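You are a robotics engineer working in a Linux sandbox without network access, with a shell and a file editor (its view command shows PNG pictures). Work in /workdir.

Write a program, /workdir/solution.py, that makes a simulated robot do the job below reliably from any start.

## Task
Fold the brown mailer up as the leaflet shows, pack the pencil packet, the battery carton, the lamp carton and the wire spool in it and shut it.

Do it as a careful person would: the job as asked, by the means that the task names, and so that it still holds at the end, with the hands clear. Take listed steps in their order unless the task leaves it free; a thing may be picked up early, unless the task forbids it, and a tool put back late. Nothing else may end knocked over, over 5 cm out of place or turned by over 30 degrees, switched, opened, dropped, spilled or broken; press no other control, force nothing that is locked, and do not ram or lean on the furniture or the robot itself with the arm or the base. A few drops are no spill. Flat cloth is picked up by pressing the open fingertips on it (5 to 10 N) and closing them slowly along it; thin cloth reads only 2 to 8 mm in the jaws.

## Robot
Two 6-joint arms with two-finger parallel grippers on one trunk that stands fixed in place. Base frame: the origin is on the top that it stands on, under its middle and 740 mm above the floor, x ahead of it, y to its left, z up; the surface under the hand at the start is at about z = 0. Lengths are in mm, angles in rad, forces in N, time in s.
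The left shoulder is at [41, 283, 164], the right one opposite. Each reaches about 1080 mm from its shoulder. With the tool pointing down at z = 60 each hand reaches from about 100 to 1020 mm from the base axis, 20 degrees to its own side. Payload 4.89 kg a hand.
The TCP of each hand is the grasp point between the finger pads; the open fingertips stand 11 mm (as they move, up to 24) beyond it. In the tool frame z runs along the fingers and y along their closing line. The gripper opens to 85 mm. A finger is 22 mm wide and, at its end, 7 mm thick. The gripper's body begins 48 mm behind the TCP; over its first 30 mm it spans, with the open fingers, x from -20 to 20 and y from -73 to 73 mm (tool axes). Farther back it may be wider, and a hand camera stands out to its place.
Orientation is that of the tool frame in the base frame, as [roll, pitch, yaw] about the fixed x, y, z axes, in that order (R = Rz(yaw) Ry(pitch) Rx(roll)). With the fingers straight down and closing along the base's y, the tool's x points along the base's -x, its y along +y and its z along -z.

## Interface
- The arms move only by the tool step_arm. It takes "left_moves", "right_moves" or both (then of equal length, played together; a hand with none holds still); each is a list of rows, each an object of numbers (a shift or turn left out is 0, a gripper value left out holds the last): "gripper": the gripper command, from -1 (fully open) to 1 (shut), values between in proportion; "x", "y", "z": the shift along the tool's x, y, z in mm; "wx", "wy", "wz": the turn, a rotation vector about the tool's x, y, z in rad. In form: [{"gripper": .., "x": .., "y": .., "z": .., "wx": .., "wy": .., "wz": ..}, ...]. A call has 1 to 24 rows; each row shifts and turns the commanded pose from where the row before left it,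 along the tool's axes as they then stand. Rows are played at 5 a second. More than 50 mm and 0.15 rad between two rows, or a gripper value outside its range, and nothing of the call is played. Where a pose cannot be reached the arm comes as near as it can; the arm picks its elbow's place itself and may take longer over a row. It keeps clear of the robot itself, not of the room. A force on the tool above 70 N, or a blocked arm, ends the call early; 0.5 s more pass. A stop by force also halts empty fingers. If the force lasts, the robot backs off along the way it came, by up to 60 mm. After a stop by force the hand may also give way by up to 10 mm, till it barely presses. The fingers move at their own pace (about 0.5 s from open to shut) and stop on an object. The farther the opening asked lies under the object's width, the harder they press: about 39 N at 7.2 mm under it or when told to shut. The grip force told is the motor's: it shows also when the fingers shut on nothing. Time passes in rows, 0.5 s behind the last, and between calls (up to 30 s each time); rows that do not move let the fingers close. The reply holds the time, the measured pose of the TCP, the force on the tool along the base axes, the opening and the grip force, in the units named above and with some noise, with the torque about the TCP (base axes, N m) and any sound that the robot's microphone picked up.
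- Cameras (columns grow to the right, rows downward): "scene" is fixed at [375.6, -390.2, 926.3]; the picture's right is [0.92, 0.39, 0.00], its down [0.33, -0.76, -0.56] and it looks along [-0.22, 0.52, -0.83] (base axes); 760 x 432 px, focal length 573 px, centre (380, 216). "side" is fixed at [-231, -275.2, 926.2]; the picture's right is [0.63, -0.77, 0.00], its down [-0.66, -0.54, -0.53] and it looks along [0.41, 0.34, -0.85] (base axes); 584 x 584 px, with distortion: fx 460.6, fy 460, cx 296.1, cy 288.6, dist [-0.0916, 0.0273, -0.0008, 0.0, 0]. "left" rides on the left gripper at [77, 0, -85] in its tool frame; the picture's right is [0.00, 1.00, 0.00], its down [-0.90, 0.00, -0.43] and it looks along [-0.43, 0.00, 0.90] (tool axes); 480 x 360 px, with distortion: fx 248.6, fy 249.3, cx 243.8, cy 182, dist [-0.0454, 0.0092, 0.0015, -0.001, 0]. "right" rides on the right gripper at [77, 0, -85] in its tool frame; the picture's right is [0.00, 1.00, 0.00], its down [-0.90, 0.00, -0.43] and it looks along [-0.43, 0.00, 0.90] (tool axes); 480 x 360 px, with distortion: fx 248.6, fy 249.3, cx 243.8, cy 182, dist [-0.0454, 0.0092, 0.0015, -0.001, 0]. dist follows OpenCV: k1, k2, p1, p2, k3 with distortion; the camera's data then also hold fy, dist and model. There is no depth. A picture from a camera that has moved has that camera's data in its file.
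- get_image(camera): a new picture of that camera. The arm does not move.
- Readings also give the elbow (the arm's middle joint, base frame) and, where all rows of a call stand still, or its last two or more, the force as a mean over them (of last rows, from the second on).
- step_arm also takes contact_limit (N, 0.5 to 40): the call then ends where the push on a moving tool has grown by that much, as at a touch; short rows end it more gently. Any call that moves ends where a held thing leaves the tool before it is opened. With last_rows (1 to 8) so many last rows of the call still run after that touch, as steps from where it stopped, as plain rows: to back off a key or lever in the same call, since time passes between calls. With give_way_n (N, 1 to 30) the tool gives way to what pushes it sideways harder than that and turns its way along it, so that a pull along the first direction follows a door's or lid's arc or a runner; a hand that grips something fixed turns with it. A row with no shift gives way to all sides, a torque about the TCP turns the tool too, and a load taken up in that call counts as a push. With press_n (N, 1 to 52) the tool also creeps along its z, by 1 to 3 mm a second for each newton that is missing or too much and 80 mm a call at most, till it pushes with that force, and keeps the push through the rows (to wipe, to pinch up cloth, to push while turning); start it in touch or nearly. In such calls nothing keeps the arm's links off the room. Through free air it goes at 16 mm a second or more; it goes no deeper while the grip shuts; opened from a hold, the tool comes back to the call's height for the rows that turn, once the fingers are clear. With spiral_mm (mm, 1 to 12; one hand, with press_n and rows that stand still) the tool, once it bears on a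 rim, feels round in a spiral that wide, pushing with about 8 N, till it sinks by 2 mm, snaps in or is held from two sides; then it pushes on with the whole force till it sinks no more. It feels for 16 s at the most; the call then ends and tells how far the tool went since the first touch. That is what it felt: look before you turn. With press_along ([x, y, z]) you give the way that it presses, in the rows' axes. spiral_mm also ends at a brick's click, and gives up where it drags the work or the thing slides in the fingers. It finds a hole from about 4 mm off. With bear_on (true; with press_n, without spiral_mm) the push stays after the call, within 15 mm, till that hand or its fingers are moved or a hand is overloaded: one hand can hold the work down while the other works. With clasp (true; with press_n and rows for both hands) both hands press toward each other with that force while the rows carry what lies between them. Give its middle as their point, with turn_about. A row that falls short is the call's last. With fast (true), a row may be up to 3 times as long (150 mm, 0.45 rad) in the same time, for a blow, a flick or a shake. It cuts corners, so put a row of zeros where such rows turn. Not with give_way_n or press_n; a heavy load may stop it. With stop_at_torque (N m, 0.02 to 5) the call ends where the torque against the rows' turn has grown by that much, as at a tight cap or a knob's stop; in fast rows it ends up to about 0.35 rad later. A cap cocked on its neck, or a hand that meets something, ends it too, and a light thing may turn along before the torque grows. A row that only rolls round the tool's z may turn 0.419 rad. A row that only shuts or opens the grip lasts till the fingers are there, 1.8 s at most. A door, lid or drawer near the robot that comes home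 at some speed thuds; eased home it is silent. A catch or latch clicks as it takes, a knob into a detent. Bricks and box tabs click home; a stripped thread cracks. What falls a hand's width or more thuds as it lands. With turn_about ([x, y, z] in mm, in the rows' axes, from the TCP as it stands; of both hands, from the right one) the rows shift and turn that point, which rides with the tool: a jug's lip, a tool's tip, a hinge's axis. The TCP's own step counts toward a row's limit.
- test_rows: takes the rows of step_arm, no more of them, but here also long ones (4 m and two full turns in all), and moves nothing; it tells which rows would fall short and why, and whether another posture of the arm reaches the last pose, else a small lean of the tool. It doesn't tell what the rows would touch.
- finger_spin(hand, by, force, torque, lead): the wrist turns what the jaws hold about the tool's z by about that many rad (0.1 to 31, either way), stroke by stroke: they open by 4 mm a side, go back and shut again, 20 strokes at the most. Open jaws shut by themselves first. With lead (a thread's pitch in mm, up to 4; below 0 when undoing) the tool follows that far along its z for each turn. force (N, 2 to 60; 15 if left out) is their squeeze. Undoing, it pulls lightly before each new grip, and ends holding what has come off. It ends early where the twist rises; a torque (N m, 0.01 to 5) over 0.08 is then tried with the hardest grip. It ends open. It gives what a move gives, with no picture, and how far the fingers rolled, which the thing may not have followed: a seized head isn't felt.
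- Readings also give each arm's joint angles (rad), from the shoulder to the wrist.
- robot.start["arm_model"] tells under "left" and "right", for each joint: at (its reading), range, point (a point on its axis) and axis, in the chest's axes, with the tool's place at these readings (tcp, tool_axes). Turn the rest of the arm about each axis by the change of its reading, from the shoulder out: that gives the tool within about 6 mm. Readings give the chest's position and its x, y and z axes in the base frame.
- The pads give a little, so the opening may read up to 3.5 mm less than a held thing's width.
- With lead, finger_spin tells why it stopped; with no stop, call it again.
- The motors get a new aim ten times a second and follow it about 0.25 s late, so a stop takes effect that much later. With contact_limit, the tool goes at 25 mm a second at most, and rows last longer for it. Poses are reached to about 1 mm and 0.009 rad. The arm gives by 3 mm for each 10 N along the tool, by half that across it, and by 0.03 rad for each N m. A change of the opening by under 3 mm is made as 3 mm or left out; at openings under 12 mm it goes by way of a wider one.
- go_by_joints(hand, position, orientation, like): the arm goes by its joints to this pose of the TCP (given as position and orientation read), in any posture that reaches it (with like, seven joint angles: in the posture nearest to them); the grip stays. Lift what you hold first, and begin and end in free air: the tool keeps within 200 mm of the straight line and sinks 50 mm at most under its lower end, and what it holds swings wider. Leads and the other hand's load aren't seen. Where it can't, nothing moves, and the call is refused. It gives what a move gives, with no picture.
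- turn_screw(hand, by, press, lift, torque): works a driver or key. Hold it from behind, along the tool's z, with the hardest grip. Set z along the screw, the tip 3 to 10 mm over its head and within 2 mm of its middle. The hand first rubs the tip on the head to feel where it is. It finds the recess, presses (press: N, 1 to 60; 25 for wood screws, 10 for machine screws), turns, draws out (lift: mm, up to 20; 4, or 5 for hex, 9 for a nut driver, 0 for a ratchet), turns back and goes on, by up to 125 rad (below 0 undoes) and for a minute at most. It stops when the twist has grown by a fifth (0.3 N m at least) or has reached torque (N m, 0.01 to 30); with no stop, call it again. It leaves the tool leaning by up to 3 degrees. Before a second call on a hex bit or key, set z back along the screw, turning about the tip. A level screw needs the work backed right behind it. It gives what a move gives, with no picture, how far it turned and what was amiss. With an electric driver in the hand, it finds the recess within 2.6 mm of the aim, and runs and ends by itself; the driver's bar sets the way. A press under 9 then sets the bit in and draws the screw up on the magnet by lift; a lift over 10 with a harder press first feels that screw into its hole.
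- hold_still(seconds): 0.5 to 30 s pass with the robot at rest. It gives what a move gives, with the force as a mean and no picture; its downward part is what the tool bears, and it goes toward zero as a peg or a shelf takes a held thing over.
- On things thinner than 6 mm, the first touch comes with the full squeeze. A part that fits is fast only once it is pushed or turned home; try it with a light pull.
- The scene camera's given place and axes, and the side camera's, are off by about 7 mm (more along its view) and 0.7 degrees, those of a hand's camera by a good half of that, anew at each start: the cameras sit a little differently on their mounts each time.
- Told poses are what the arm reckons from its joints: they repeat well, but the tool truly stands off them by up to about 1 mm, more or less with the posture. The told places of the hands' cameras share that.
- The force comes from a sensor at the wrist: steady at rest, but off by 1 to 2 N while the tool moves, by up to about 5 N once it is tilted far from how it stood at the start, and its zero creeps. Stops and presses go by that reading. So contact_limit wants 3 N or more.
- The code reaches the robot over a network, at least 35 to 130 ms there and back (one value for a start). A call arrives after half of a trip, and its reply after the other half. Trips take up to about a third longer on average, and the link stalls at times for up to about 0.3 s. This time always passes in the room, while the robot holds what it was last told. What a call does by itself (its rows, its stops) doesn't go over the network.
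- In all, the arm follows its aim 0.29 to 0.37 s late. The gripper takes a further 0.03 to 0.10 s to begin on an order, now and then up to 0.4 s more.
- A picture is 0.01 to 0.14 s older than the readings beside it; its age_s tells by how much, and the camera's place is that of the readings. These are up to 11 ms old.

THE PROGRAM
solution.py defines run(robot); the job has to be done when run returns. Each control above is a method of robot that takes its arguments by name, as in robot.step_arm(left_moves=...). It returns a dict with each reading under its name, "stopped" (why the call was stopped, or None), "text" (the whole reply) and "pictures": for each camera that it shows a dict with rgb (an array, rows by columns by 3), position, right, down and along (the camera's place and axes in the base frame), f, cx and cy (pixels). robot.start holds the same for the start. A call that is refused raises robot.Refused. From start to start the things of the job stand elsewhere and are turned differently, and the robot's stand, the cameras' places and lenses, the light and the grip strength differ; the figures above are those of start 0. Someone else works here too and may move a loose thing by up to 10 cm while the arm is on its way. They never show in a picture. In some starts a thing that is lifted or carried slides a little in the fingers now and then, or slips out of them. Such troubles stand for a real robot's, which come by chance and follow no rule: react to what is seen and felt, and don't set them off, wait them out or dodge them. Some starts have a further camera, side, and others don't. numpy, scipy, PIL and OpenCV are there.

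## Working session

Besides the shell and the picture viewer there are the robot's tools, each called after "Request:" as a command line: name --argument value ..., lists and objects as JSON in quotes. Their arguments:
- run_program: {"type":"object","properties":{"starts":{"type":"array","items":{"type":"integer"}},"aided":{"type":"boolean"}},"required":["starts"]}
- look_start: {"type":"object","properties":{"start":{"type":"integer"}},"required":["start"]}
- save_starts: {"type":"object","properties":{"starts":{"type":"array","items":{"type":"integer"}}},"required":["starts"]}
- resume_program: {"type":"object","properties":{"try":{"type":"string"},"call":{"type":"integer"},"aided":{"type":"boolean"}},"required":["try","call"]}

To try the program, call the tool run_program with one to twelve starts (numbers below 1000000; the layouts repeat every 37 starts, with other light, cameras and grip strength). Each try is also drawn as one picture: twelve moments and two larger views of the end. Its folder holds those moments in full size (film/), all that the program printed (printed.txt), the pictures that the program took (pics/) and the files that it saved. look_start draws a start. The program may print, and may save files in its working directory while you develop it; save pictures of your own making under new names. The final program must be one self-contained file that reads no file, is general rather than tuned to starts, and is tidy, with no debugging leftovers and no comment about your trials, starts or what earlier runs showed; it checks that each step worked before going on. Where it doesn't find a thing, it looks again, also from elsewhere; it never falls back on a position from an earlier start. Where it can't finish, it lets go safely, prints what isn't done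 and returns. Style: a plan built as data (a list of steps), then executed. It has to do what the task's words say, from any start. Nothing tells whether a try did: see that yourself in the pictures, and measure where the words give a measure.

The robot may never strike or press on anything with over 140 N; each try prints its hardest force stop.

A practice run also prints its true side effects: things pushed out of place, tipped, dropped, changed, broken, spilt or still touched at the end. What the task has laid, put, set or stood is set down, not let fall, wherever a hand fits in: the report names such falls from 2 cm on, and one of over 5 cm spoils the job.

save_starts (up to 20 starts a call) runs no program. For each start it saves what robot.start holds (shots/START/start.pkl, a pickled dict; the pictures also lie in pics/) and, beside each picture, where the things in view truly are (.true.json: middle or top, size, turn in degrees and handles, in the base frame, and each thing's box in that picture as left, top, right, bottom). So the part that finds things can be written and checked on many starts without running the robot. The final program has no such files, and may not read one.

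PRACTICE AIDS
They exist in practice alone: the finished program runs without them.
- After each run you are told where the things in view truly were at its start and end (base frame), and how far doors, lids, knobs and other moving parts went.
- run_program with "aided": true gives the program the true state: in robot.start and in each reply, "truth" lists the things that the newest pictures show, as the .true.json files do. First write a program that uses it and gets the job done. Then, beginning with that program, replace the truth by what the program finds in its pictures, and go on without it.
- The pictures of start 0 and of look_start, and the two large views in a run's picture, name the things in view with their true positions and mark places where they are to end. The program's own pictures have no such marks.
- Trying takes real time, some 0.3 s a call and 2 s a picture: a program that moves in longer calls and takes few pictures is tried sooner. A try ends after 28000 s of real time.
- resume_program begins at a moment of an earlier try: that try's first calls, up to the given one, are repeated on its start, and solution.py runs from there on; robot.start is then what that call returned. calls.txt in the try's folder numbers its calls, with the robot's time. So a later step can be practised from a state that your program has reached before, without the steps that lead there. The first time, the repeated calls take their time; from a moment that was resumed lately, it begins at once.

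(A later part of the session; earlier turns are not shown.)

```bash
cd /workdir && ls dev && wc -l dev/*.py && cat dev/mk
```

```text
L
S
b1
base0.py
base1.py
cam.py
devjob.py
dry.py
harness.py
kin.py
localsim.py
mk
motion.py
reach.py
steps.py
t0.py
t1.py
t10.py
t11.py
t12.py
t13.py
t14.py
t15.py
t16.py
t17.py
t2.py
t3.py
t4.py
t5.py
t6.py
t7.py
t8.py
t9.py
   31 dev/base0.py
   57 dev/base1.py
   12 dev/cam.py
   74 dev/devjob.py
   29 dev/dry.py
   18 dev/harness.py
   38 dev/kin.py
  258 dev/localsim.py
  207 dev/motion.py
   24 dev/reach.py
  531 dev/steps.py
   11 dev/t0.py
    7 dev/t1.py
    6 dev/t10.py
    9 dev/t11.py
   12 dev/t12.py
   17 dev/t13.py
   12 dev/t14.py
   13 dev/t15.py
   15 dev/t16.py
   15 dev/t17.py
    7 dev/t2.py
    9 dev/t3.py
   13 dev/t4.py
    5 dev/t5.py
   17 dev/t6.py
   11 dev/t7.py
   11 dev/t8.py
    6 dev/t9.py
 1475 total
#!/bin/bash
# usage: mk [run-number state-name] < body of run()
cd /workdir/dev; { cat motion.py steps.py devjob.py; echo; echo; echo 'def run(robot):'; echo "    job = DevJob(robot, open('log.txt', 'w')); hands = job.hands"
if [ -n "$1" ]; then echo "    job.resume($(cat ../runs/$1*/$2.state))"; fi
echo '    try:'; sed 's/^/        /'; echo '    except Trouble as e:'; echo "        job.log('TROUBLE', e, [l[:260] for l in hands.reading['text'].split('\\n') if not l.startswith(('left_','right_','chest','clock'))][:3]); job.note('trouble')"; } > ../solution.py
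```

```bash
cd /workdir && cat dev/motion.py
```

```text
import re

import cv2
import numpy as np

HANDS = ('left', 'right')
OPEN = 85.0


class Trouble(Exception):
    """A step did not go as planned."""


# ---------------------------------------------------------------- poses

def turn(vector):
    """Rotation matrix of a rotation vector in degrees."""
    return cv2.Rodrigues(np.radians(np.array(vector, float)))[0]


def turn_vector(matrix):
    return cv2.Rodrigues(matrix)[0].ravel()


def unit(angle):
    return np.array([np.cos(np.radians(angle)), np.sin(np.radians(angle))])


def wrap(angle, period=360.0):
    return (angle + period / 2) % period - period / 2


def tip_length(gap):
    """How far the fingertips stand beyond the TCP at this opening."""
    return np.sqrt(57.5 ** 2 - (gap / 2 - 5.7) ** 2) - 33.3


def attitude(pose):
    """Tool axes of a pose: [x, y, z of the fingertips, yaw, lean to x, lean to y, opening]."""
    return turn([-pose[5], pose[4], 0]) @ turn([0, 0, pose[3]]) @ np.diag([-1.0, 1.0, -1.0])


def tool_frame(pose):
    axes = attitude(pose)
    return pose[:3] - tip_length(pose[6]) * axes[:, 2], axes


def raised(pose, z):
    return np.r_[pose[:2], z, pose[3:]]


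class Place:
    """A frame on the table; for the mailer, u points to the lid and v to the left."""

    def __init__(self, x, y, angle):
        self.xy = np.array([x, y], float)
        self.angle = float(angle)
        self.axes = turn([0, 0, angle])[:2, :2]

    def at(self, u, v, z, yaw=0.0, lean=(0.0, 0.0), gap=0.0):
        return np.r_[self.xy + self.axes @ [u, v], z, yaw + self.angle, self.axes @ lean, gap]

    def local(self, point):
        return self.axes.T @ (np.asarray(point)[:2] - self.xy)

    def shifted(self, u, v, turned=0.0):
        return Place(*(self.xy + self.axes @ [u, v]), self.angle + turned)

    def toward(self, other, share):
        return Place(*(self.xy + share * (other.xy - self.xy)), self.angle + share * (other.angle - self.angle))


TABLE = Place(0, 0, 0)


# ---------------------------------------------------------------- the two hands

class Hands:
    """Moves the hands through lists of poses and keeps track of where they were sent."""

    def __init__(self, robot):
        self.robot = robot
        self.reading = robot.start
        self.heard = ''
        self.pressing = set()
        self.carrying = False
        self.pose = {hand: np.r_[np.zeros(6), OPEN] for hand in HANDS}
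        for hand in HANDS:
            self.pose[hand] = self.measured(hand)

    def measured(self, hand):
        roll, pitch, yaw = np.degrees(self.reading[hand + '_orientation'])
        axes = turn([0, 0, yaw]) @ turn([0, pitch, 0]) @ turn([roll, 0, 0])
        back = -axes[:, 2]
        lean = back[:2] * np.degrees(1 / np.sinc(np.arccos(min(back[2], 1.0)) / np.pi))
        camera = turn([lean[1], -lean[0], 0]) @ -axes[:, 0]
        old = self.pose[hand]
        yaw = old[3] + wrap(np.degrees(np.arctan2(camera[1], camera[0])) - old[3])
        return np.r_[self.reading[hand + '_position'] - tip_length(old[6]) * back, yaw, lean, old[6]]

    def force(self, hand):
        return np.array(self.reading[hand + '_force'])

    def opening(self, hand):
        return self.reading[hand + '_gripper_width']

    def move(self, step=45.0, touch=None, **paths):
        """Pass through the poses given for each hand; True if a touch ended the move."""
        self.pressing -= set(paths)
        tracks = {hand: [self.pose[hand]] for hand in paths}
        for goals in zip(*paths.values()):
            count = max(self.rows_needed(tracks[hand][-1], goal, step) for hand, goal in zip(paths, goals))
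            for hand, goal in zip(paths, goals):
                tracks[hand] += list(np.linspace(tracks[hand][-1], goal, count + 1)[1:])
        rows = {hand: [self.row(a, b) for a, b in zip(track, track[1:])] for hand, track in tracks.items()}
        total = len(next(iter(rows.values())))
        for first in range(0, total, 24):
            last = min(first + 24, total)
            call = {hand + '_moves': rows[hand][first:last] for hand in rows}
            if touch:
                call['contact_limit'] = touch
            self.reading = self.robot.step_arm(**call)
            self.heard += self.reading['text']
            for hand in rows:
                self.pose[hand] = tracks[hand][last]
            stopped = self.reading['stopped']
            if stopped:
                done = first + int((re.findall(r'row (\d+)', stopped) or [1])[0])
                for hand in rows:
                    self.pose[hand] = tracks[hand][min(done, total)]
                let_go = 'left the tool' in stopped
                harmless = not self.carrying if let_go else bool(touch)
                self.after_stop(harmless)
                if not harmless:
                    raise Trouble(stopped)
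                if not let_go:
                    return True
                return self.move(step, touch, **{hand: track[min(done, total):] for hand, track in tracks.items()})
            for hand in rows:
                if self.is_astray(hand):
                    self.pose[hand] = self.measured(hand)
                    raise Trouble(f'the {hand} hand fell short of its pose')
        return False

    def after_stop(self, press_again):
        """A stop leaves both hands where they are; one that held the work down takes up its push again."""
        holding = {hand: [self.pose[hand]] for hand in self.pressing}
        for hand in HANDS:
            self.pose[hand] = self.measured(hand)
        self.pressing = set()
        if holding and press_again:
            self.move(step=4, **holding)
            self.pressing = set(holding)

    def is_astray(self, hand):
        miss = np.linalg.norm(self.measured(hand)[:3] - self.pose[hand][:3])
        return miss > 5 + 0.4 * np.linalg.norm(self.force(hand))

    @staticmethod
    def rows_needed(start, goal, step):
        change = goal - start
        angle = np.hypot(abs(change[3]), np.linalg.norm(change[4:6]))
        return int(max(1, np.ceil(np.linalg.norm(change[:3]) / step), np.ceil(angle / min(7.0, 0.5 * step))))

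    @staticmethod
    def row(start, goal):
        (p0, r0), (p1, r1) = tool_frame(start), tool_frame(goal)
        values = np.r_[r0.T @ (p1 - p0), turn_vector(r0.T @ r1)]
        row = dict(zip(('x', 'y', 'z', 'wx', 'wy', 'wz'), map(float, values)))
        row['gripper'] = float(np.clip(1 - goal[6] / 42.6, -1, 1))
        return row

    def travel(self, over, **goals):
        """Go up to a height, across, and down to the goals."""
        paths = {}
        for hand, goal in goals.items():
            now = self.pose[hand]
            paths[hand] = [raised(now, max(now[2], over)), raised(goal, max(goal[2], over)), goal]
        self.move(**paths)

    def lift(self, hand, z):
        self.move(**{hand: [raised(self.pose[hand], z)]})

    def press(self, hand, force=20.0, brace=(0.0, 0.0)):
        """Lower the fingertips onto the card till they hold it down; gives the height they are sent to."""
        pose, zero = self.pose[hand], self.force(hand)
        corner = resting(raised(pose, 0))[2]
        self.move(step=8, **{hand: [raised(pose, corner + 9), raised(pose, corner + 1)]})
        for _ in range(5):
            excess = self.force(hand) - zero - (*brace, force)
            if np.linalg.norm(excess) < 3.5:
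                self.pressing.add(hand)
                return self.pose[hand][2] - corner
            self.move(step=3, **{hand: [self.pose[hand] + np.r_[excess / (4, 4, 2.8), np.zeros(4)]]})
        raise Trouble('the card could not be held down')

    def grip(self, hand, least, most):
        """Shut the fingers firmly on something whose thickness lies in this range."""
        shut = np.r_[self.pose[hand][:6], 0]
        for _ in range(3):
            self.move(**{hand: [shut]})
            width = self.opening(hand)
            if self.reading[hand + '_finger_force'] > 28:
                break
            self.move(**{hand: [np.r_[shut[:6], max(width + 6, 12)]]})
        if not least <= width <= most:
            raise Trouble(f'the {hand} fingers shut to {width:.0f} mm')
```

```bash
cd /workdir && cat dev/steps.py
```

```text
# ---------------------------------------------------------------- folding

FINGER = 11.0           # half the width of a finger
FLAT_PLACE = Place(115, 200, -12)
WALL_PLACE = Place(266, 192, -14)
PACK_PLACE = Place(245, 62, -18)
SHUT_PLACE = Place(270, 105, -6)
SIDE = {'left': 1, 'right': -1}


job_note = lambda text: None


def other(hand):
    return 'right' if hand == 'left' else 'left'


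def by_edge(pose, side=1):
    """Shift a pose so that the fingertips' edge away from the camera (-1) or toward it (1) is at its point."""
    return np.r_[pose[:3] - side * FINGER * attitude(pose)[:, 0], pose[3:]]


def resting(pose):
    """Raise a leaning pose so that the lowest corner of the shut fingertips is at its height."""
    axes = attitude(pose)
    return raised(pose, pose[2] + FINGER * abs(axes[2, 0]) + 7.5 * abs(axes[2, 1]))


def rub_up(hands, hand, crease, length, yaw, force=9.0, top=55):
    """Lift a flat flap by rubbing a fingertip up its edge; crease.u points out along the flap.

    Gives how much farther out than expected the edge was felt."""
    def finger(out, z):
        return crease.at(FINGER + out, 0, z, yaw)

    def push():
        return (hands.force(hand) - zero)[:2] @ crease.axes[:, 0]

    hands.travel(80, **{hand: finger(length + 8, 20)})
    zero = hands.force(hand)
    hands.move(step=8, **{hand: [finger(length + 8, 4), finger(length + 8, -1)]})
    table = hands.measured(hand)[2]
    reach = length + 7.5
    while push() < force - 1:
        reach -= min(2.0, (force - push()) / 4)
        if reach < length - 14:
            raise Trouble('the edge of the card was not felt')
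        hands.move(step=3, **{hand: [finger(reach, table - 0.1)]})
    shift = crease.local(hands.measured(hand))[0] - FINGER - length
    job_note('bite %.1f shift %.1f' % (length + shift - reach, shift))
    way = [finger(*(reach - shift) * unit(angle) + (shift, table)) for angle in range(5, top + 1, 5)]
    hands.move(step=length / 10, **{hand: way[:5]})
    job_note('rubbed')
    if push() < 1.5:
        raise Trouble('the flap slipped off the finger')
    hands.move(step=length / 10, **{hand: way[5:]})
    job_note('rubbed')
    return shift


def push_over(length, top):
    """(distance from the crease, height) of a fingertip that slips behind a lifted flap and pushes it over."""
    radius = 0.73 * length
    arc = [radius * unit(angle) + 1.5 * unit(angle - 90) + (0, 1.5) for angle in np.linspace(90, top, int(top - 80) // 10 + 1)]
    return [(0.33 * length, radius + 1), (0.13 * length, radius)] + arc


def slide_blank(job):
    """Draw the flat blank to where both hands reach its tuck flap, clear of the leaflet and the tray."""
    hands = job.hands
    for _ in range(5):
        box = job.box
        goal = np.array([357 - 0.4 * max(box.angle, 0) - 291 * unit(box.angle)[0], 200 - 0.6 * box.angle])
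        shift = goal - box.xy
        if abs(shift[0]) < 9 and abs(shift[1]) < 16:
            return
        spots = [box.at(u, v, 20, 45 - box.angle) for u, v in ((160, -55), (160, 0), (160, 55), (192, -113), (192, 113), (205, 0))]
        start = min(spots, key=lambda spot: np.linalg.norm(spot[:2] + shift / 2 - (250, 100)))
        hands.travel(120, right=start)
        start[2] = hands.press('right', 12)
        hands.move(step=15, right=[start + np.r_[shift * 1.2, np.zeros(5)]])
        hands.lift('right', 30)
        job.note('dragged %s' % shift.round())
        job.survey()
    raise Trouble('the blank could not be drawn into place')


def lift_flap(job):
    hands, box = job.hands, job.box
    v = np.clip(-20 - 1.2 * box.angle, -40, 10)
    hands.travel(60, right=resting(box.at(156, v, 30, 90, (-17, -20))))
    hands.press('right')
    box = job.box = box.shifted(rub_up(hands, 'left', box.shifted(237, v), 54, 0), 0)
    job.note('flap lifted')
    crease = box.shifted(237 + FINGER, v)
    hands.move(step=12, left=[crease.at(d, np.interp(d, [-10, 30], [25, 0]), z) for d, z in push_over(54, 110)])
    job.note('flap pushed')
    hands.move(step=15, left=[crease.at(30, 25, 45), crease.at(30, 25, 75)])


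def lid_point(box, wall, lid, depth, v=0.0, gap=0.0, tilt=0.0):
    """Pose of the left hand over the lid's end, for these directions of the back wall and the lid."""
    u, z = np.array([59.3, 1.5]) + 63.1 * unit(wall) + 114.6 * unit(lid) - depth * unit(lid - tilt)
    return box.at(u, v, z, -90, (90 - lid + tilt, 0), gap)


def stand_lid(job):
    hands, box = job.hands, job.box
    v = 45
    hands.travel(75, left=box.at(245, v, 7, -90, gap=70))
    hands.move(step=4, left=[box.at(237, v, 7, -90, gap=30), box.at(237, v, 7, -90), box.at(237, v, 7, -90)])
    job.note('flap gripped %.1f' % hands.opening('left'))
    hands.move(right=[raised(hands.pose['right'], 25), FLAT_PLACE.at(80, -55, 25, 30, (-6, -15))])
    hands.move(step=15, left=[box.toward(FLAT_PLACE, share).at(237, v, 8, -90) for share in np.linspace(0.2, 1, 5)])
    box = job.box = FLAT_PLACE
    job.note('placed')
    hands.press('right', 14)
    hands.move(step=15, left=[box.at(122.4 + 114.6 * unit(a)[0], v, 7 + 114.6 * unit(a)[1], -90) for a in np.arange(7.5, 91, 7.5)])
    job.note('lid up')
    hands.move(step=5, left=[lid_point(box, 0, 90, -5, v, 12), lid_point(box, 0, 90, -5, v, 12), lid_point(box, 0, 90, 14, v, 12)])
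    job.note('slid down')
    hands.move(left=[lid_point(box, 0, 90, 14, v)])
    job.note('first')
    hands.grip('left', 1.5, 6)
    job.note('lid gripped %.1f' % hands.opening('left'))
    hands.lift('right', 25)


def raise_back_wall(job):
    hands, box = job.hands, job.box
    v = 45
    holder = resting(WALL_PLACE.at(-3, -15, 20, 20, (-18, -12)))
    hands.move(step=20, left=[lid_point(WALL_PLACE, 1, 90, 14, v)], right=[holder])
    box = job.box = WALL_PLACE
    hands.press('right')
    job.note('at wall place')
    rising = [(wall, 90, wall / 6) for wall in range(10, 91, 10)] + [(105, 87, 15), (115, 85, 10), (125, 84, 5)]
    hands.move(step=10, left=[lid_point(box, wall, lid, 14, v, tilt=tilt) for wall, lid, tilt in rising])
    job.note('over')
    hands.move(right=[raised(holder, 15), holder + [-50, -90, 30, 0, 0, 0, 0]])
    hands.move(step=6, left=[lid_point(box, wall, lid, 14, v, tilt=3) for wall, lid in ((140, 87), (152, 90), (163, 92))])
    job.note('pressed')
    hands.move(step=8, left=[lid_point(box, wall, lid, 14, v) for wall, lid in ((150, 90), (135, 87), (120, 83), (105, 78), (85, 68))])
    job.note('back')
    hands.move(left=[lid_point(box, 85, 68, 14, v, 30), lid_point(box, 85, 68, 14, v, 60), lid_point(box, 85, 68, -75, v, 60)])
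    job.note('let go')
    job.box = box.shifted(-5, 0)


def raise_front_wall(job):
    hands, box = job.hands, job.box
    hands.move(right=[box.at(-90, -110, 80, 90), box.at(-120, -90, 80, 180)])
    hands.travel(250, left=box.at(17, 13, 25, -12, (4, 10)))
    hands.press('left', 36, 8 * box.axes[:, 0])
    job.note('held')
    box = job.box = box.shifted(-rub_up(hands, 'right', box.shifted(-59, -55, 180), 60.5, 0, 13), 0)
    way = []
    for d, z in push_over(60.5, 166):
        share = np.interp(d, [-10, 30], [1, 0])
        way.append(box.at(-59 - FINGER - d, -55 - 15 * share, z + 2 * share, 180, (0, -18 * share)))
    hands.move(step=10, right=way)
    job.note('wall pushed')
    hands.move(step=12, right=way[-2:1:-1])
    hands.move(step=3, right=[way[1], way[0]])
    hands.move(right=[way[0] + [-10, -20, 40, 0, 0, 0, 0]])
    job.note('wall left')


def hold_floor(job, hand):
    """Stand the shut fingers on the floor of the box, on their own side, and press."""
    hands = job.hands
    hands.travel(95, **{hand: job.box.at(2, 48 if hand == 'left' else -142, 25)})
    hands.press(hand, 30)


def backed(pose, distance):
    """The pose drawn back along the fingers."""
    return np.r_[pose[:3] - distance * attitude(pose)[:, 2], pose[3:]]


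def against(box, point, normal, yaw, lean, overlap=30.0):
    """Pose of shut fingers that touch a panel at a point; normal points from the panel to them."""
    pose = box.at(*point, yaw, lean)
    normal = np.r_[box.axes @ normal[:2], normal[2]]
    x, y, z = attitude(pose).T @ normal
    pose[:3] += normal * (1.5 + FINGER * abs(x) + 7.5 * abs(y) + overlap * max(z, 0))
    return pose


# The yaw and the lean (along u, outward) of the hand that folds an ear: as it starts, and from half way on.
EAR_ATTITUDES = {('right', -1): ((90, 0, 5), (0, 0, 14)), ('right', 1): ((90, -10, 28), (0, 0, 12)),
                 ('left', -1): ((0, 25, 0), (0, 18, 4)), ('left', 1): ((90, -12, 28), (0, 0, 4))}


def fold_ear(job, hand, end):
    """Push an ear round its upright crease till it nearly lies on its wall; end is -1 in front, 1 at the back."""
    hands, box, side = job.hands, job.box, SIDE[hand]
    first, last = np.array(EAR_ATTITUDES[hand, end]) * (-side, 1, side)
    up, inward, out = np.array([[end * 0.34, 0, 0.94], [-end * 0.94, 0, 0.34], [0, side, 0]])

    def finger(angle):
        along, normal = unit(angle) @ [out, inward], unit(angle - 90) @ [out, inward]
        point = (end * 59, side * 94.5, 1.5) + np.interp(angle, [0, 60, 100, 140], [40, 24, 16, 9]) * up + 42 * along
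        yaw, *lean = first + np.interp(angle, [10, 80], [0, 1]) * (last - first)
        return against(box, point, normal, yaw, lean, 16)

    start = finger(-26)
    hands.travel(110, **{hand: backed(start, 70) if end > 0 else start})
    hands.move(step=15, **{hand: [start] + [finger(angle) for angle in np.linspace(-5, 162, 11)]})
    job.note('ear pushed')
    hands.move(step=15, **{hand: [finger(angle) for angle in (145, 128, 110, 90, 68)] + [backed(finger(60), 80)]})
    job.note('ear left')


def rolling(box, side, outer, inner, reach, lean, gap=None, yaw=0):
    """Pose with the inner fingertip on the inner wall, so far from its crease, for these directions of both walls."""
    point = 62.8 * unit(outer) + 7.5 * unit(outer + 12) + reach * unit(inner) + 1.5 * unit(inner - 90) + (0, 1.5)
    point += np.interp(inner, [140, 165], [np.interp(yaw, [0, 45], [7.5, FINGER]), 0]) * unit(-lean)
    gap = (1.5 - point[0]) / unit(lean)[0] if gap is None else gap
    d, z = point + gap / 2 * unit(-lean)
    return box.at(0, side * (98.2 + d), z, -side * yaw, (0, side * lean), gap)


def raise_side(job, hand):
    hands, box, side = job.hands, job.box, SIDE[hand]
    shift = rub_up(hands, hand, box.shifted(0, side * 168.5, side * 90), 60, -180 * side, 8, 45)
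    box = job.box = box.shifted(0, side * shift)
    job.note('side lifted %.1f' % shift)
    way = [(0, 52, 58, 12, 0, 90), (0, 58, 48, 22, 0, 90), (0, 64, 36, 28, 0, 90), (0, 68, 26, 28, 0, 90), (15, 83, 25, 28, 0, 90), (30, 98, 24, 28, 0, 90),
           (42, 110, 24, 28, 0, 45), (55, 121, 24, 28, 0), (70, 138, 29, 28, 40), (82, 154, 33, 28, 42), (90, 170, 33, 27), (90, 190, 34, 20)]
    for point in way:
        hands.move(step=10, **{hand: [rolling(box, side, *point)]}); job.note(str(point))


def square_walls(job):
    """Draw the two left ears together with the open fingertips, which stands both walls upright, and bear on them."""
    hands, box = job.hands, job.box

    def tips(gap, clear):
        return box.at(0, 96, np.interp(gap, [10, 23, 46, 67, 85], [49.5, 53.5, 61, 65, 67]) + clear, -90, (0, -8), gap)

    hands.move(left=[raised(hands.pose['left'], 90), tips(OPEN, 25)])
    hands.move(step=5, left=[tips(OPEN, 5), tips(OPEN, -5)])
    job.note('landed')
    for gaps in np.split(np.linspace(81, 13, 18), 3):
        hands.move(left=[tips(gap, -5) for gap in gaps])
        job.note('drawn')
    hands.pressing.add('left')


def sink_side(job, hand):
    """Swing the inner wall down and squeeze it near the floor, so that its tabs slide to their slots."""
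    hands, box, side = job.hands, job.box, SIDE[hand]
    for point in ((205, 40, 14), (218, 45, 8), (230, 49, 3), (240, 52, 0)):
        hands.move(step=10, **{hand: [rolling(box, side, 90, *point)]}); job.note(str(point))
    for gap in (31, 26, 21, 17, 13, 6):
        hands.move(step=10, **{hand: [box.at(0, side * (99.7 - max(gap, 10.5) / 2), 15, gap=gap)]}); job.note(str(gap))


def click_side(job, hand):
    hands, box, side = job.hands, job.box, SIDE[hand]
    hands.move(**{hand: [box.at(0, side * 94.5, 15, gap=24)]})
    hands.lift(hand, 80)
    hands.move(**{hand: [box.at(0, side * 87, 80)]})
    hands.move(step=3, **{hand: [box.at(0, side * 87, 55)]})
    job.note('pressed')
    hands.lift(hand, 80)


def carry_box(job, place):
    hands, box = job.hands, job.box
    hands.move(right=[box.at(0, -94.5, 80, gap=36)])
    hands.move(step=20, right=[box.at(0, -94.5, 32, gap=36)])
    hands.grip('right', 6, 13)
    job.note('gripped')
    hands.move(step=15, right=[box.toward(place, share).at(0, -94.5, 32.5) for share in np.linspace(0, 1, 5)])
    job.box = place
    hands.move(step=3, right=[place.at(0, -94.5, 25)])
    hands.pressing.add('right')
    job.note('moved')


def flatten_ear(job, end):
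    """Press a left ear flat on its upright wall, so that it springs back no farther than square."""
    hands, box = job.hands, job.box

    def finger(angle):
        axes = np.array([[0, 1, 0], [-end, 0, 0]])
        point = (end * 59, 94.5, 24) + 42 * unit(angle) @ axes
        return against(box, point, unit(angle - 90) @ axes, 0, (-18 * end, 4), 0)

    hands.travel(90, left=finger(48))
    hands.move(step=15, left=[finger(angle) for angle in np.linspace(60, 176, 8)])
    job.note('ear pushed')
    hands.move(step=15, left=[finger(angle) for angle in (150, 128, 110, 90, 68)] + [raised(finger(60), 90)])
    job.note('ear left')


ITEMS = {'pencil packet': (94, 32, 17), 'lamp carton': (60, 36, 18), 'battery carton': (53, 30, 19), 'wire spool': (40, 40, 19)}


def pack(job, name, u, v, tilt, more=0, turned=0):
    hands, box = job.hands, job.box
    width = ITEMS[name][1]
    item = job.find(name)

    def holding(place, z, gap=0.0):
        return resting(place.at(0, 0, z, 0, (-tilt - more * (place is item), 0), gap))

    hands.travel(110, left=holding(item, 60, width + 12))
    item = job.find(name)
    hands.move(left=[holding(item, 60, width + 12)])
    hands.move(step=15, left=[holding(item, 8, width + 12)])
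    hands.grip('left', width - 4, width + 3)
    job.note('gripped ' + name)
    hands.carrying = True
    hands.lift('left', 110)
    hands.move(left=[holding(box.shifted(-60, v - 40), 110), holding(box.shifted(u, v, turned), 85)])
    job.shot('left', 'held'); job.note('over')
    hands.move(step=20, left=[holding(box.shifted(u, v, turned), 14)])
    hands.move(step=3, touch=4, left=[holding(box.shifted(u, v, turned), 3)])
    job.note('down %.1f' % hands.pose['left'][2])
    hands.carrying = False
    hands.move(left=[np.r_[hands.pose['left'][:6], width + 9]])
    hands.lift('left', 90)
    job.shot('left', 'laid')
    hands.move(left=[TABLE.at(150, -90, 150, -70, gap=OPEN)])


def spread(job):
    """Push the two packed things apart with the backs of the fingers."""
    hands, box = job.hands, job.box

    def between(z, gap):
        return box.at(14, -1, z, 0, (-7, 0), gap)

    hands.move(left=[between(90, 0)])
    hands.move(step=15, left=[between(14, 0)])
    hands.move(left=[between(14, gap) for gap in (20, 40, 64)])
    job.note('spread')
    hands.move(left=[between(14, 50)])
    hands.lift('left', 90)


HINGE = np.array([61.0, 64.6])      # the lid's crease on the upright back wall
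LID = 114.6


def hold_lid(job, hand):
    """Slip the fingers down over the tuck flap and take the lid by its end, upright."""
    hands, box, side = job.hands, job.box, SIDE[hand]

    def over(u, z, gap):
        return box.at(u, side * 58, z, -90 * side, (0, 8 * side), gap)

    top = HINGE[1] + LID
    hands.travel(top + 70, **{hand: over(82, top + 70, OPEN)})
    hands.move(step=15, **{hand: [over(82, top + 25, OPEN)]})
    hands.move(step=5, **{hand: [over(72, top + 20, 45), over(HINGE[0], top + 15, 14)]})
    hands.move(step=6, **{hand: [over(HINGE[0], top - 11, 14)]})
    hands.grip(hand, 1.5, 6)
    hands.move(step=2, **{hand: [over(HINGE[0], top - 14, 0)]})
    job.note('lid held')


def fold_wing(job, hand):
    """Push a wing of the upright lid round its crease and press it flat on the lid."""
    hands, box, side = job.hands, job.box, SIDE[hand]
    axes = np.array([[0, side, 0], [-1, 0, 0]])

    def finger(angle):
        point = (HINGE[0], side * 87, HINGE[1] + 68) + 41 * unit(angle) @ axes
        lean = (np.interp(angle, [30, 120], [0, -18]), side * np.interp(angle, [60, 150], [20, 12]))
        return against(box, point, unit(angle - 90) @ axes, 0, lean, 18)

    hands.travel(190, **{hand: finger(-28)})
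    hands.move(step=15, **{hand: [finger(angle) for angle in np.linspace(-8, 178, 12)]})
    job.note('wing pushed')
    hands.move(step=15, **{hand: [finger(angle) for angle in (150, 128, 110, 90, 72)] + [box.at(45, side * 135, 150, 0, (0, side * 8))]})
    hands.move(**{hand: [box.at(62, side * 120, 215), box.at(70, side * 105, 250)]})
    job.note('wing left')


def leave_lid(job, hand):
    hands = job.hands
    hands.move(**{hand: [np.r_[hands.pose[hand][:6], 50]]})
    hands.lift(hand, 250)


def flap_point(lid, flap, reach):
    """(u, z) of a point on the tuck flap, for these directions of the lid and the flap."""
    return HINGE + LID * unit(lid) + reach * unit(flap)


def steady_box(job):
    """Bear on the outer edge of the left wall, clear of the lid's way."""
    hands, box = job.hands, job.box
    hands.travel(110, left=box.at(-10, 102, 80, -90, (0, 24)))
    hands.move(step=3, left=[box.at(-10, 102, 58, -90, (0, 24))])
    hands.pressing.add('left')
    job.note('steadied')


def bend_flap(job):
    """With the right fingers on the tuck flap alone, tip the lid back and the flap forward."""
    hands, box = job.hands, job.box

    def holding(lid, flap, gap=0.0, reach=26):
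        u, z = flap_point(lid, flap, reach)
        return box.at(u, -40, z, 90, (90 - flap, 0), gap)

    hands.move(right=[np.r_[hands.pose['right'][:6], 14]])
    hands.move(step=10, right=[holding(90, 90, 14)])
    hands.grip('right', 1.5, 6)
    job.note('flap held')
    steady_box(job)
    hands.move(step=14, right=[holding(90 - 62 * share, 90 + 56 * share) for share in np.linspace(0.125, 1, 8)])
    job.note('flap bent')
    hands.move(step=14, right=[holding(lid, flap) for lid, flap in ((45, 140), (60, 135), (75, 135))])
    hands.move(right=[holding(75, 135, 40)])
    hands.move(right=[holding(75, 135, 40, 85)])
    job.note('flap left')


def closing(box, lid, bend, reach, lean):
    """Pose with one fingertip on the outside of the bent tuck flap and the other behind or on the lid."""
    point = flap_point(lid, lid + bend, reach) + 1.5 * unit(lid + bend - 90)
    across = unit(-lean)
    slope = across @ unit(lid - 90)
    gap = min(62.0, (1.5 - (point - HINGE) @ unit(lid - 90)) / max(slope, 0.01))
    u, z = point + gap / 2 * across
    return box.at(u, -25, z, 90, (lean, 0), gap)


def shut_lid(job):
    hands, box = job.hands, job.box
    way = [(62, 50, 40, 10), (80, 60, 40, 10), (95, 66, 40, 10), (108, 76, 40, 8), (118, 90, 39, 4), (126, 102, 37, -2), (135, 110, 35, -8), (145, 112, 33, -14), (153, 112, 31, -18), (159, 111, 29, -20)]
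    first = closing(box, *way[0]) + np.r_[box.axes @ (28, 0), np.zeros(5)]
    hands.travel(255, right=first)
    for point in way:
        hands.move(step=10, right=[closing(box, *point)]); job.note(str(point))


def seat_lid(job):
    """Press the lid home with the rear fingertip, then with the shut fingers behind its front edge."""
    hands, box = job.hands, job.box

    def on_lid(lid, along, lean, gap):
        u, z = HINGE + along * unit(lid) + 1.5 * unit(lid - 90) - gap / 2 * unit(-lean)
        return box.at(u, -25, z, 90, (lean, 0), gap)

    for point in ((162, 78, -20, 46), (165, 80, -14, 52), (170, 84, -7, 58), (175, 88, 0, 62), (178, 88, 0, 62), (181, 88, 0, 62)):
        hands.move(step=8, right=[on_lid(*point)]); job.note(str(point))
    hands.lift('right', 90)
    job.note('off')


PARK = {'left': TABLE.at(400, 400, 288), 'right': TABLE.at(400, -120, 288)}
VIEWS = {'left': [TABLE.at(230, 200, 280, 0, (15, 0), OPEN), TABLE.at(230, 110, 260, -90, gap=OPEN), TABLE.at(250, 170, 250, -165, (-10, 0), OPEN)],
         'right': [TABLE.at(240, 130, 250, 170, (-10, 0), OPEN), TABLE.at(230, 190, 260, 90, gap=OPEN), TABLE.at(215, 150, 280, 0, (15, 0), OPEN)]}


def come_out(job):
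    """Bring the hands over the leaflet and out from under the shelf."""
    hands = job.hands
    hands.move(**{hand: [raised(hands.pose[hand], 288)] for hand in HANDS})
    hands.move(left=[TABLE.at(400, 260, 288, gap=OPEN)], right=[np.r_[PARK['right'][:6], OPEN]])


def calibrate(job):
    hands = job.hands
    for hand in HANDS:
        for view in VIEWS[hand]:
            hands.move(**{hand: [view]})
            job.shot(hand, 'cal')
        if hand == 'left':
            hands.move(left=[TABLE.at(340, 260, 288, -60), PARK['left']])


def whole(job, first=0):
    hands = job.hands

    def front():
        hands.move(left=[job.box.at(60, 150, 250, -45)])
        job.look('right', 'back'); raise_front_wall(job); job.look('right', 'front')

    def right_ears():
        hold_floor(job, 'left'); fold_ear(job, 'right', -1); fold_ear(job, 'right', 1); job.look('right', 'rears')

    def left_ears():
        hands.travel(120, left=job.box.at(0, 90, 120)); hold_floor(job, 'right'); job.look('left', 'rears'); fold_ear(job, 'left', -1); fold_ear(job, 'left', 1); job.look('left', 'ears')

    def right_side():
        hands.lift('right', 60); hold_floor(job, 'left'); job.look('right', 'ears'); raise_side(job, 'right'); square_walls(job); sink_side(job, 'right'); hands.lift('left', 100); click_side(job, 'right'); job.look('left', 'right')

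    def carry():
        carry_box(job, PACK_PLACE); job.look('left', 'carried'); flatten_ear(job, -1); flatten_ear(job, 1); job.look('left', 'flat')

    def left_side():
        raise_side(job, 'left'); sink_side(job, 'left'); click_side(job, 'left'); job.look('left', 'tray')

    def ready():
        box = job.box
        hands.move(left=[TABLE.at(330, 330, 200, -45)])
        hands.move(step=3, right=[raised(hands.pose['right'], 32.5)])
        hands.move(step=15, right=[box.toward(SHUT_PLACE, s).at(0, -94.5, 32.5) for s in (.25, .5, .75, 1)])
        hands.move(right=[np.r_[hands.pose['right'][:6], 24]]); hands.lift('right', 90); box = job.box = SHUT_PLACE
        hands.move(right=[box.at(0, -180, 130), TABLE.at(360, -130, 230, -60), TABLE.at(440, -50, 290, -60)])
        job.look('left', 'ready'); hands.move(left=[job.box.at(-80, 0, 130)])

    def packing():
        pack(job, 'pencil packet', 8, 31, 0); pack(job, 'battery carton', 24, -33, 9); spread(job); job.items()
        pack(job, 'lamp carton', 25, 7, 9); pack(job, 'wire spool', -20, -27, -14, -6, 8); job.look('left', 'packed'); job.items()
        hands.move(left=[job.box.at(0, 150, 250, -45)], right=[job.box.at(90, -170, 220, 0)])

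    def wings():
        hold_lid(job, 'left'); fold_wing(job, 'right'); leave_lid(job, 'left'); hands.move(left=[job.box.at(60, 170, 250, 0)]); job.look('left', 'wing')
        hands.move(left=[job.box.at(70, 170, 200, 0)]); hold_lid(job, 'right'); fold_wing(job, 'left'); hands.move(left=[job.box.at(40, 170, 220, 0)]); job.look('left', 'wings'); job.items()

    def shut():
        bend_flap(job); shut_lid(job); seat_lid(job); box = job.box
        hands.move(right=[box.at(-42, -25, 80, 90)]); hands.move(step=3, right=[box.at(-42, -25, 60.5, 90)]); job.note('pressed'); hands.lift('right', 100)
        hands.lift('left', 100); hands.move(right=[box.at(60, -150, 150, 0)]); job.look('left', 'shut')

    plan = [('start', lambda: (come_out(job), calibrate(job))), ('slide', lambda: slide_blank(job)), ('flap', lambda: lift_flap(job)), ('lid', lambda: stand_lid(job)), ('back', lambda: raise_back_wall(job)),
            ('front', front), ('rears', right_ears), ('ears', left_ears), ('right', right_side), ('carry', carry), ('left', left_side), ('ready', ready), ('packed', packing), ('wings', wings), ('shut', shut)]
    names = [n for n, _ in plan]
    for name, step in plan[names.index(first) + 1 if first else 0:]:
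        step(); job.note('== ' + name); job.check(name)
```

```bash
cd /workdir && cat dev/devjob.py dev/cam.py; cat dev/L
```

```text
np.set_printoptions(suppress=True, linewidth=200)


class Counter:
    def __init__(self, robot): self._r = robot; self.calls = 0; self.start = robot.start; self.Refused = robot.Refused
    def __getattr__(self, name):
        f = getattr(self._r, name)
        def call(*a, **k):
            self.calls += name != 'report'
            return f(*a, **k)
        return call


class DevJob:
    hide = False
    def check(self, name):
        st = dict(calls=self.robot.calls, pose={h: p.tolist() for h, p in self.hands.pose.items()}, box=[*self.box.xy.tolist(), self.box.angle])
        if self.out: open(name + '.state', 'w').write(repr(st)); self.log('CHECK', name, 'call', self.robot.calls)
    def resume(self, st):
        self.robot.calls = st['calls']; self.hands.pose = {h: np.array(p) for h, p in st['pose'].items()}; self.box = Place(*st['box'])
    def __init__(self, robot, out=None):
        robot = Counter(robot); globals()['job_note'] = self.note
        self.robot = robot; self.hands = Hands(robot); self.out = out; self.box = None; self.marks = []
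        self.verbose = False; inner = self.hands.move
        def move(*a, **k):
            before = {t['name']: t for t in self.hands.reading.get('truth', [])}
            try: return inner(*a, **k)
            finally:
                for t in self.hands.reading.get('truth', []):
                    b = before.get(t['name'])
                    if b and (t['name'] in ITEMS and not self.hands.carrying or t['name'] in ('brown mailer', 'goods tray', 'mailer leaflet')) and np.linalg.norm(np.subtract(t['centre'], b['centre'])) > 12 and min(self.hands.pose[h][2] for h in k if h in HANDS) > 34:
                        self.log('JUMP', self.robot.calls, t['name'], b['centre'], b['yaw'], t['centre'], t['yaw'], {h: self.hands.pose[h][:3].round() for h in k if h in HANDS})
                if self.verbose:
                    H = self.hands
                    self.note('   ' + ' '.join('%s%s%s w%.1f' % (h[0], np.round(H.pose[h][:3], 1), np.round(H.measured(h)[:3] - H.pose[h][:3], 1), H.opening(h)) for h in HANDS if h in k or np.linalg.norm(H.force(h)) > 4) + ' ' + (H.reading['stopped'] or '')[:self.verbose])
        self.hands.move = move
    def log(self, *a):
        print(*a, file=self.out, flush=True)
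    def true_box(self):
        t = [t for t in self.hands.reading['truth'] if t['name'] == 'brown mailer'][0]
        return Place(*t['centre'][:2], wrap(t['yaw'] + 90))
    def find(self, name):
        if self.hands.pose['left'][1] > -60: self.hands.move(left=[TABLE.at(150, -90, 150, -70, gap=OPEN)])
        T = [t for t in self.shot('left', 'item')['truth'] if t['name'] == name] or [t for t in self.pic('side')['truth'] if t['name'] == name]
        t = T[0]
        return Place(*t['centre'][:2], -90 + wrap(t['yaw'] + 90, 180) if 'spool' not in name else 20)
    def shot(self, hand, tag):
        r = self.pic(hand, '%03d_%s_%s' % (self.robot.calls, hand[0], tag) if self.out else None)
        if self.out: self.truth_of(r)
        return r
    def truth_of(self, r):
        if any(t['name'] == 'brown mailer' for t in r['truth']): self.box = self.true_box()
    def survey(self):
        self.hands.move(right=[VIEWS['right'][-1]]); self.shot('right', 'survey')
    def look(self, hand, tag):
        self.hands.travel(110, **{hand: self.box.at(-25, SIDE[hand] * 150, 170)})
        was = self.box; self.shot(hand, tag); self.note('look %s off %s %.0f' % (tag, np.round(was.local(self.box.xy)), self.box.angle - was.angle))
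    def items(self):
        self.log('   ', *['%s%s z%d a%d' % (t['name'][:3], np.round(self.true_box().local(t['centre'])).astype(int), t['centre'][2], round(wrap(t['yaw'] - self.box.angle, 180))) for t in sorted(self.hands.reading['truth'], key=lambda t: t['name']) if t['name'] in ITEMS])
    def note(self, text=''):
        r = self.hands.reading; T = {t['name']: t for t in r.get('truth', [])}; m = T.get('brown mailer'); self.marks.append(r['clock'])
        ang = ' '.join('%s=%.0f' % (''.join(w[0] for w in n.split()[2:]), t['now']) for n, t in T.items() if 'now' in t and 'mailer' in n and abs(t['now']) > 0.5 and not (self.hide and ('wall' in n or 'ear' in n) and abs(t['now'] - 90) < 6.5))
        where = '(%.0f %.0f %.0f|%.0f t%.0f)' % (*m['centre'], wrap(m['yaw'] + 90), m.get('tilt', 0)) if m else ''
        f = ' '.join('%s%s' % (h[0].upper(), np.round(self.hands.force(h)).astype(int)) + ('w%.1f/%.0f' % (self.hands.opening(h), r[h + '_finger_force']) if 1 < self.hands.opening(h) and r[h + '_finger_force'] > 3 else '') for h in HANDS)
        snd = [l for l in self.hands.heard.split('\n') if any(w in l.lower() for w in ('sound', 'click', 'heard', 'thud'))]; self.hands.heard = ''
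        self.log('%.1f' % r['clock'], text, where, ang, f, snd or '', self.robot.report() if self.out is None else '')
    def pic(self, cam, name=None):
        import pickle
        r = self.robot.get_image(camera=cam)
        if name:
            pickle.dump(dict(r, pose=dict(self.hands.pose), reading={k: v for k, v in self.hands.reading.items() if k not in ('pictures', 'truth')}, guess=self.box and (*self.box.xy, self.box.angle)), open(name + '.pkl', 'wb'))
        if 'truth' in r: self.hands.reading['truth'] = r['truth']
        return r
import numpy as np, cv2, pickle
def project(c,P):
    P=np.asarray(P,float)-c['position']; z=P@c['along']; x=P@c['right']/z; y=P@c['down']/z
    if 'dist' in c:
        k1,k2,p1,p2,k3=c['dist']; r=x*x+y*y; g=1+r*(k1+r*(k2+r*k3))
        x,y=x*g+2*p1*x*y+p2*(r+2*x*x), y*g+p1*(r+2*y*y)+2*p2*x*y
    return np.stack([c['cx']+c['f']*x,c['cy']+c.get('fy',c['f'])*y],-1),z
def ortho(c,o,psi,u0,u1,v0,v1,s=2,z=3):
    U,V=np.meshgrid(np.arange(u1,u0,-1/s),np.arange(v1,v0,-1/s),indexing='ij')
    P=np.stack([o[0]+U*np.cos(psi)-V*np.sin(psi),o[1]+U*np.sin(psi)+V*np.cos(psi),0*U+z],-1)
    px,d=project(c,P); px=px.astype(np.float32)
    return cv2.remap(c['rgb'],px[...,0],px[...,1],cv2.INTER_CUBIC),px,d
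#!/bin/bash
cat $(ls -d /workdir/runs/* | tail -1)/log.txt
```

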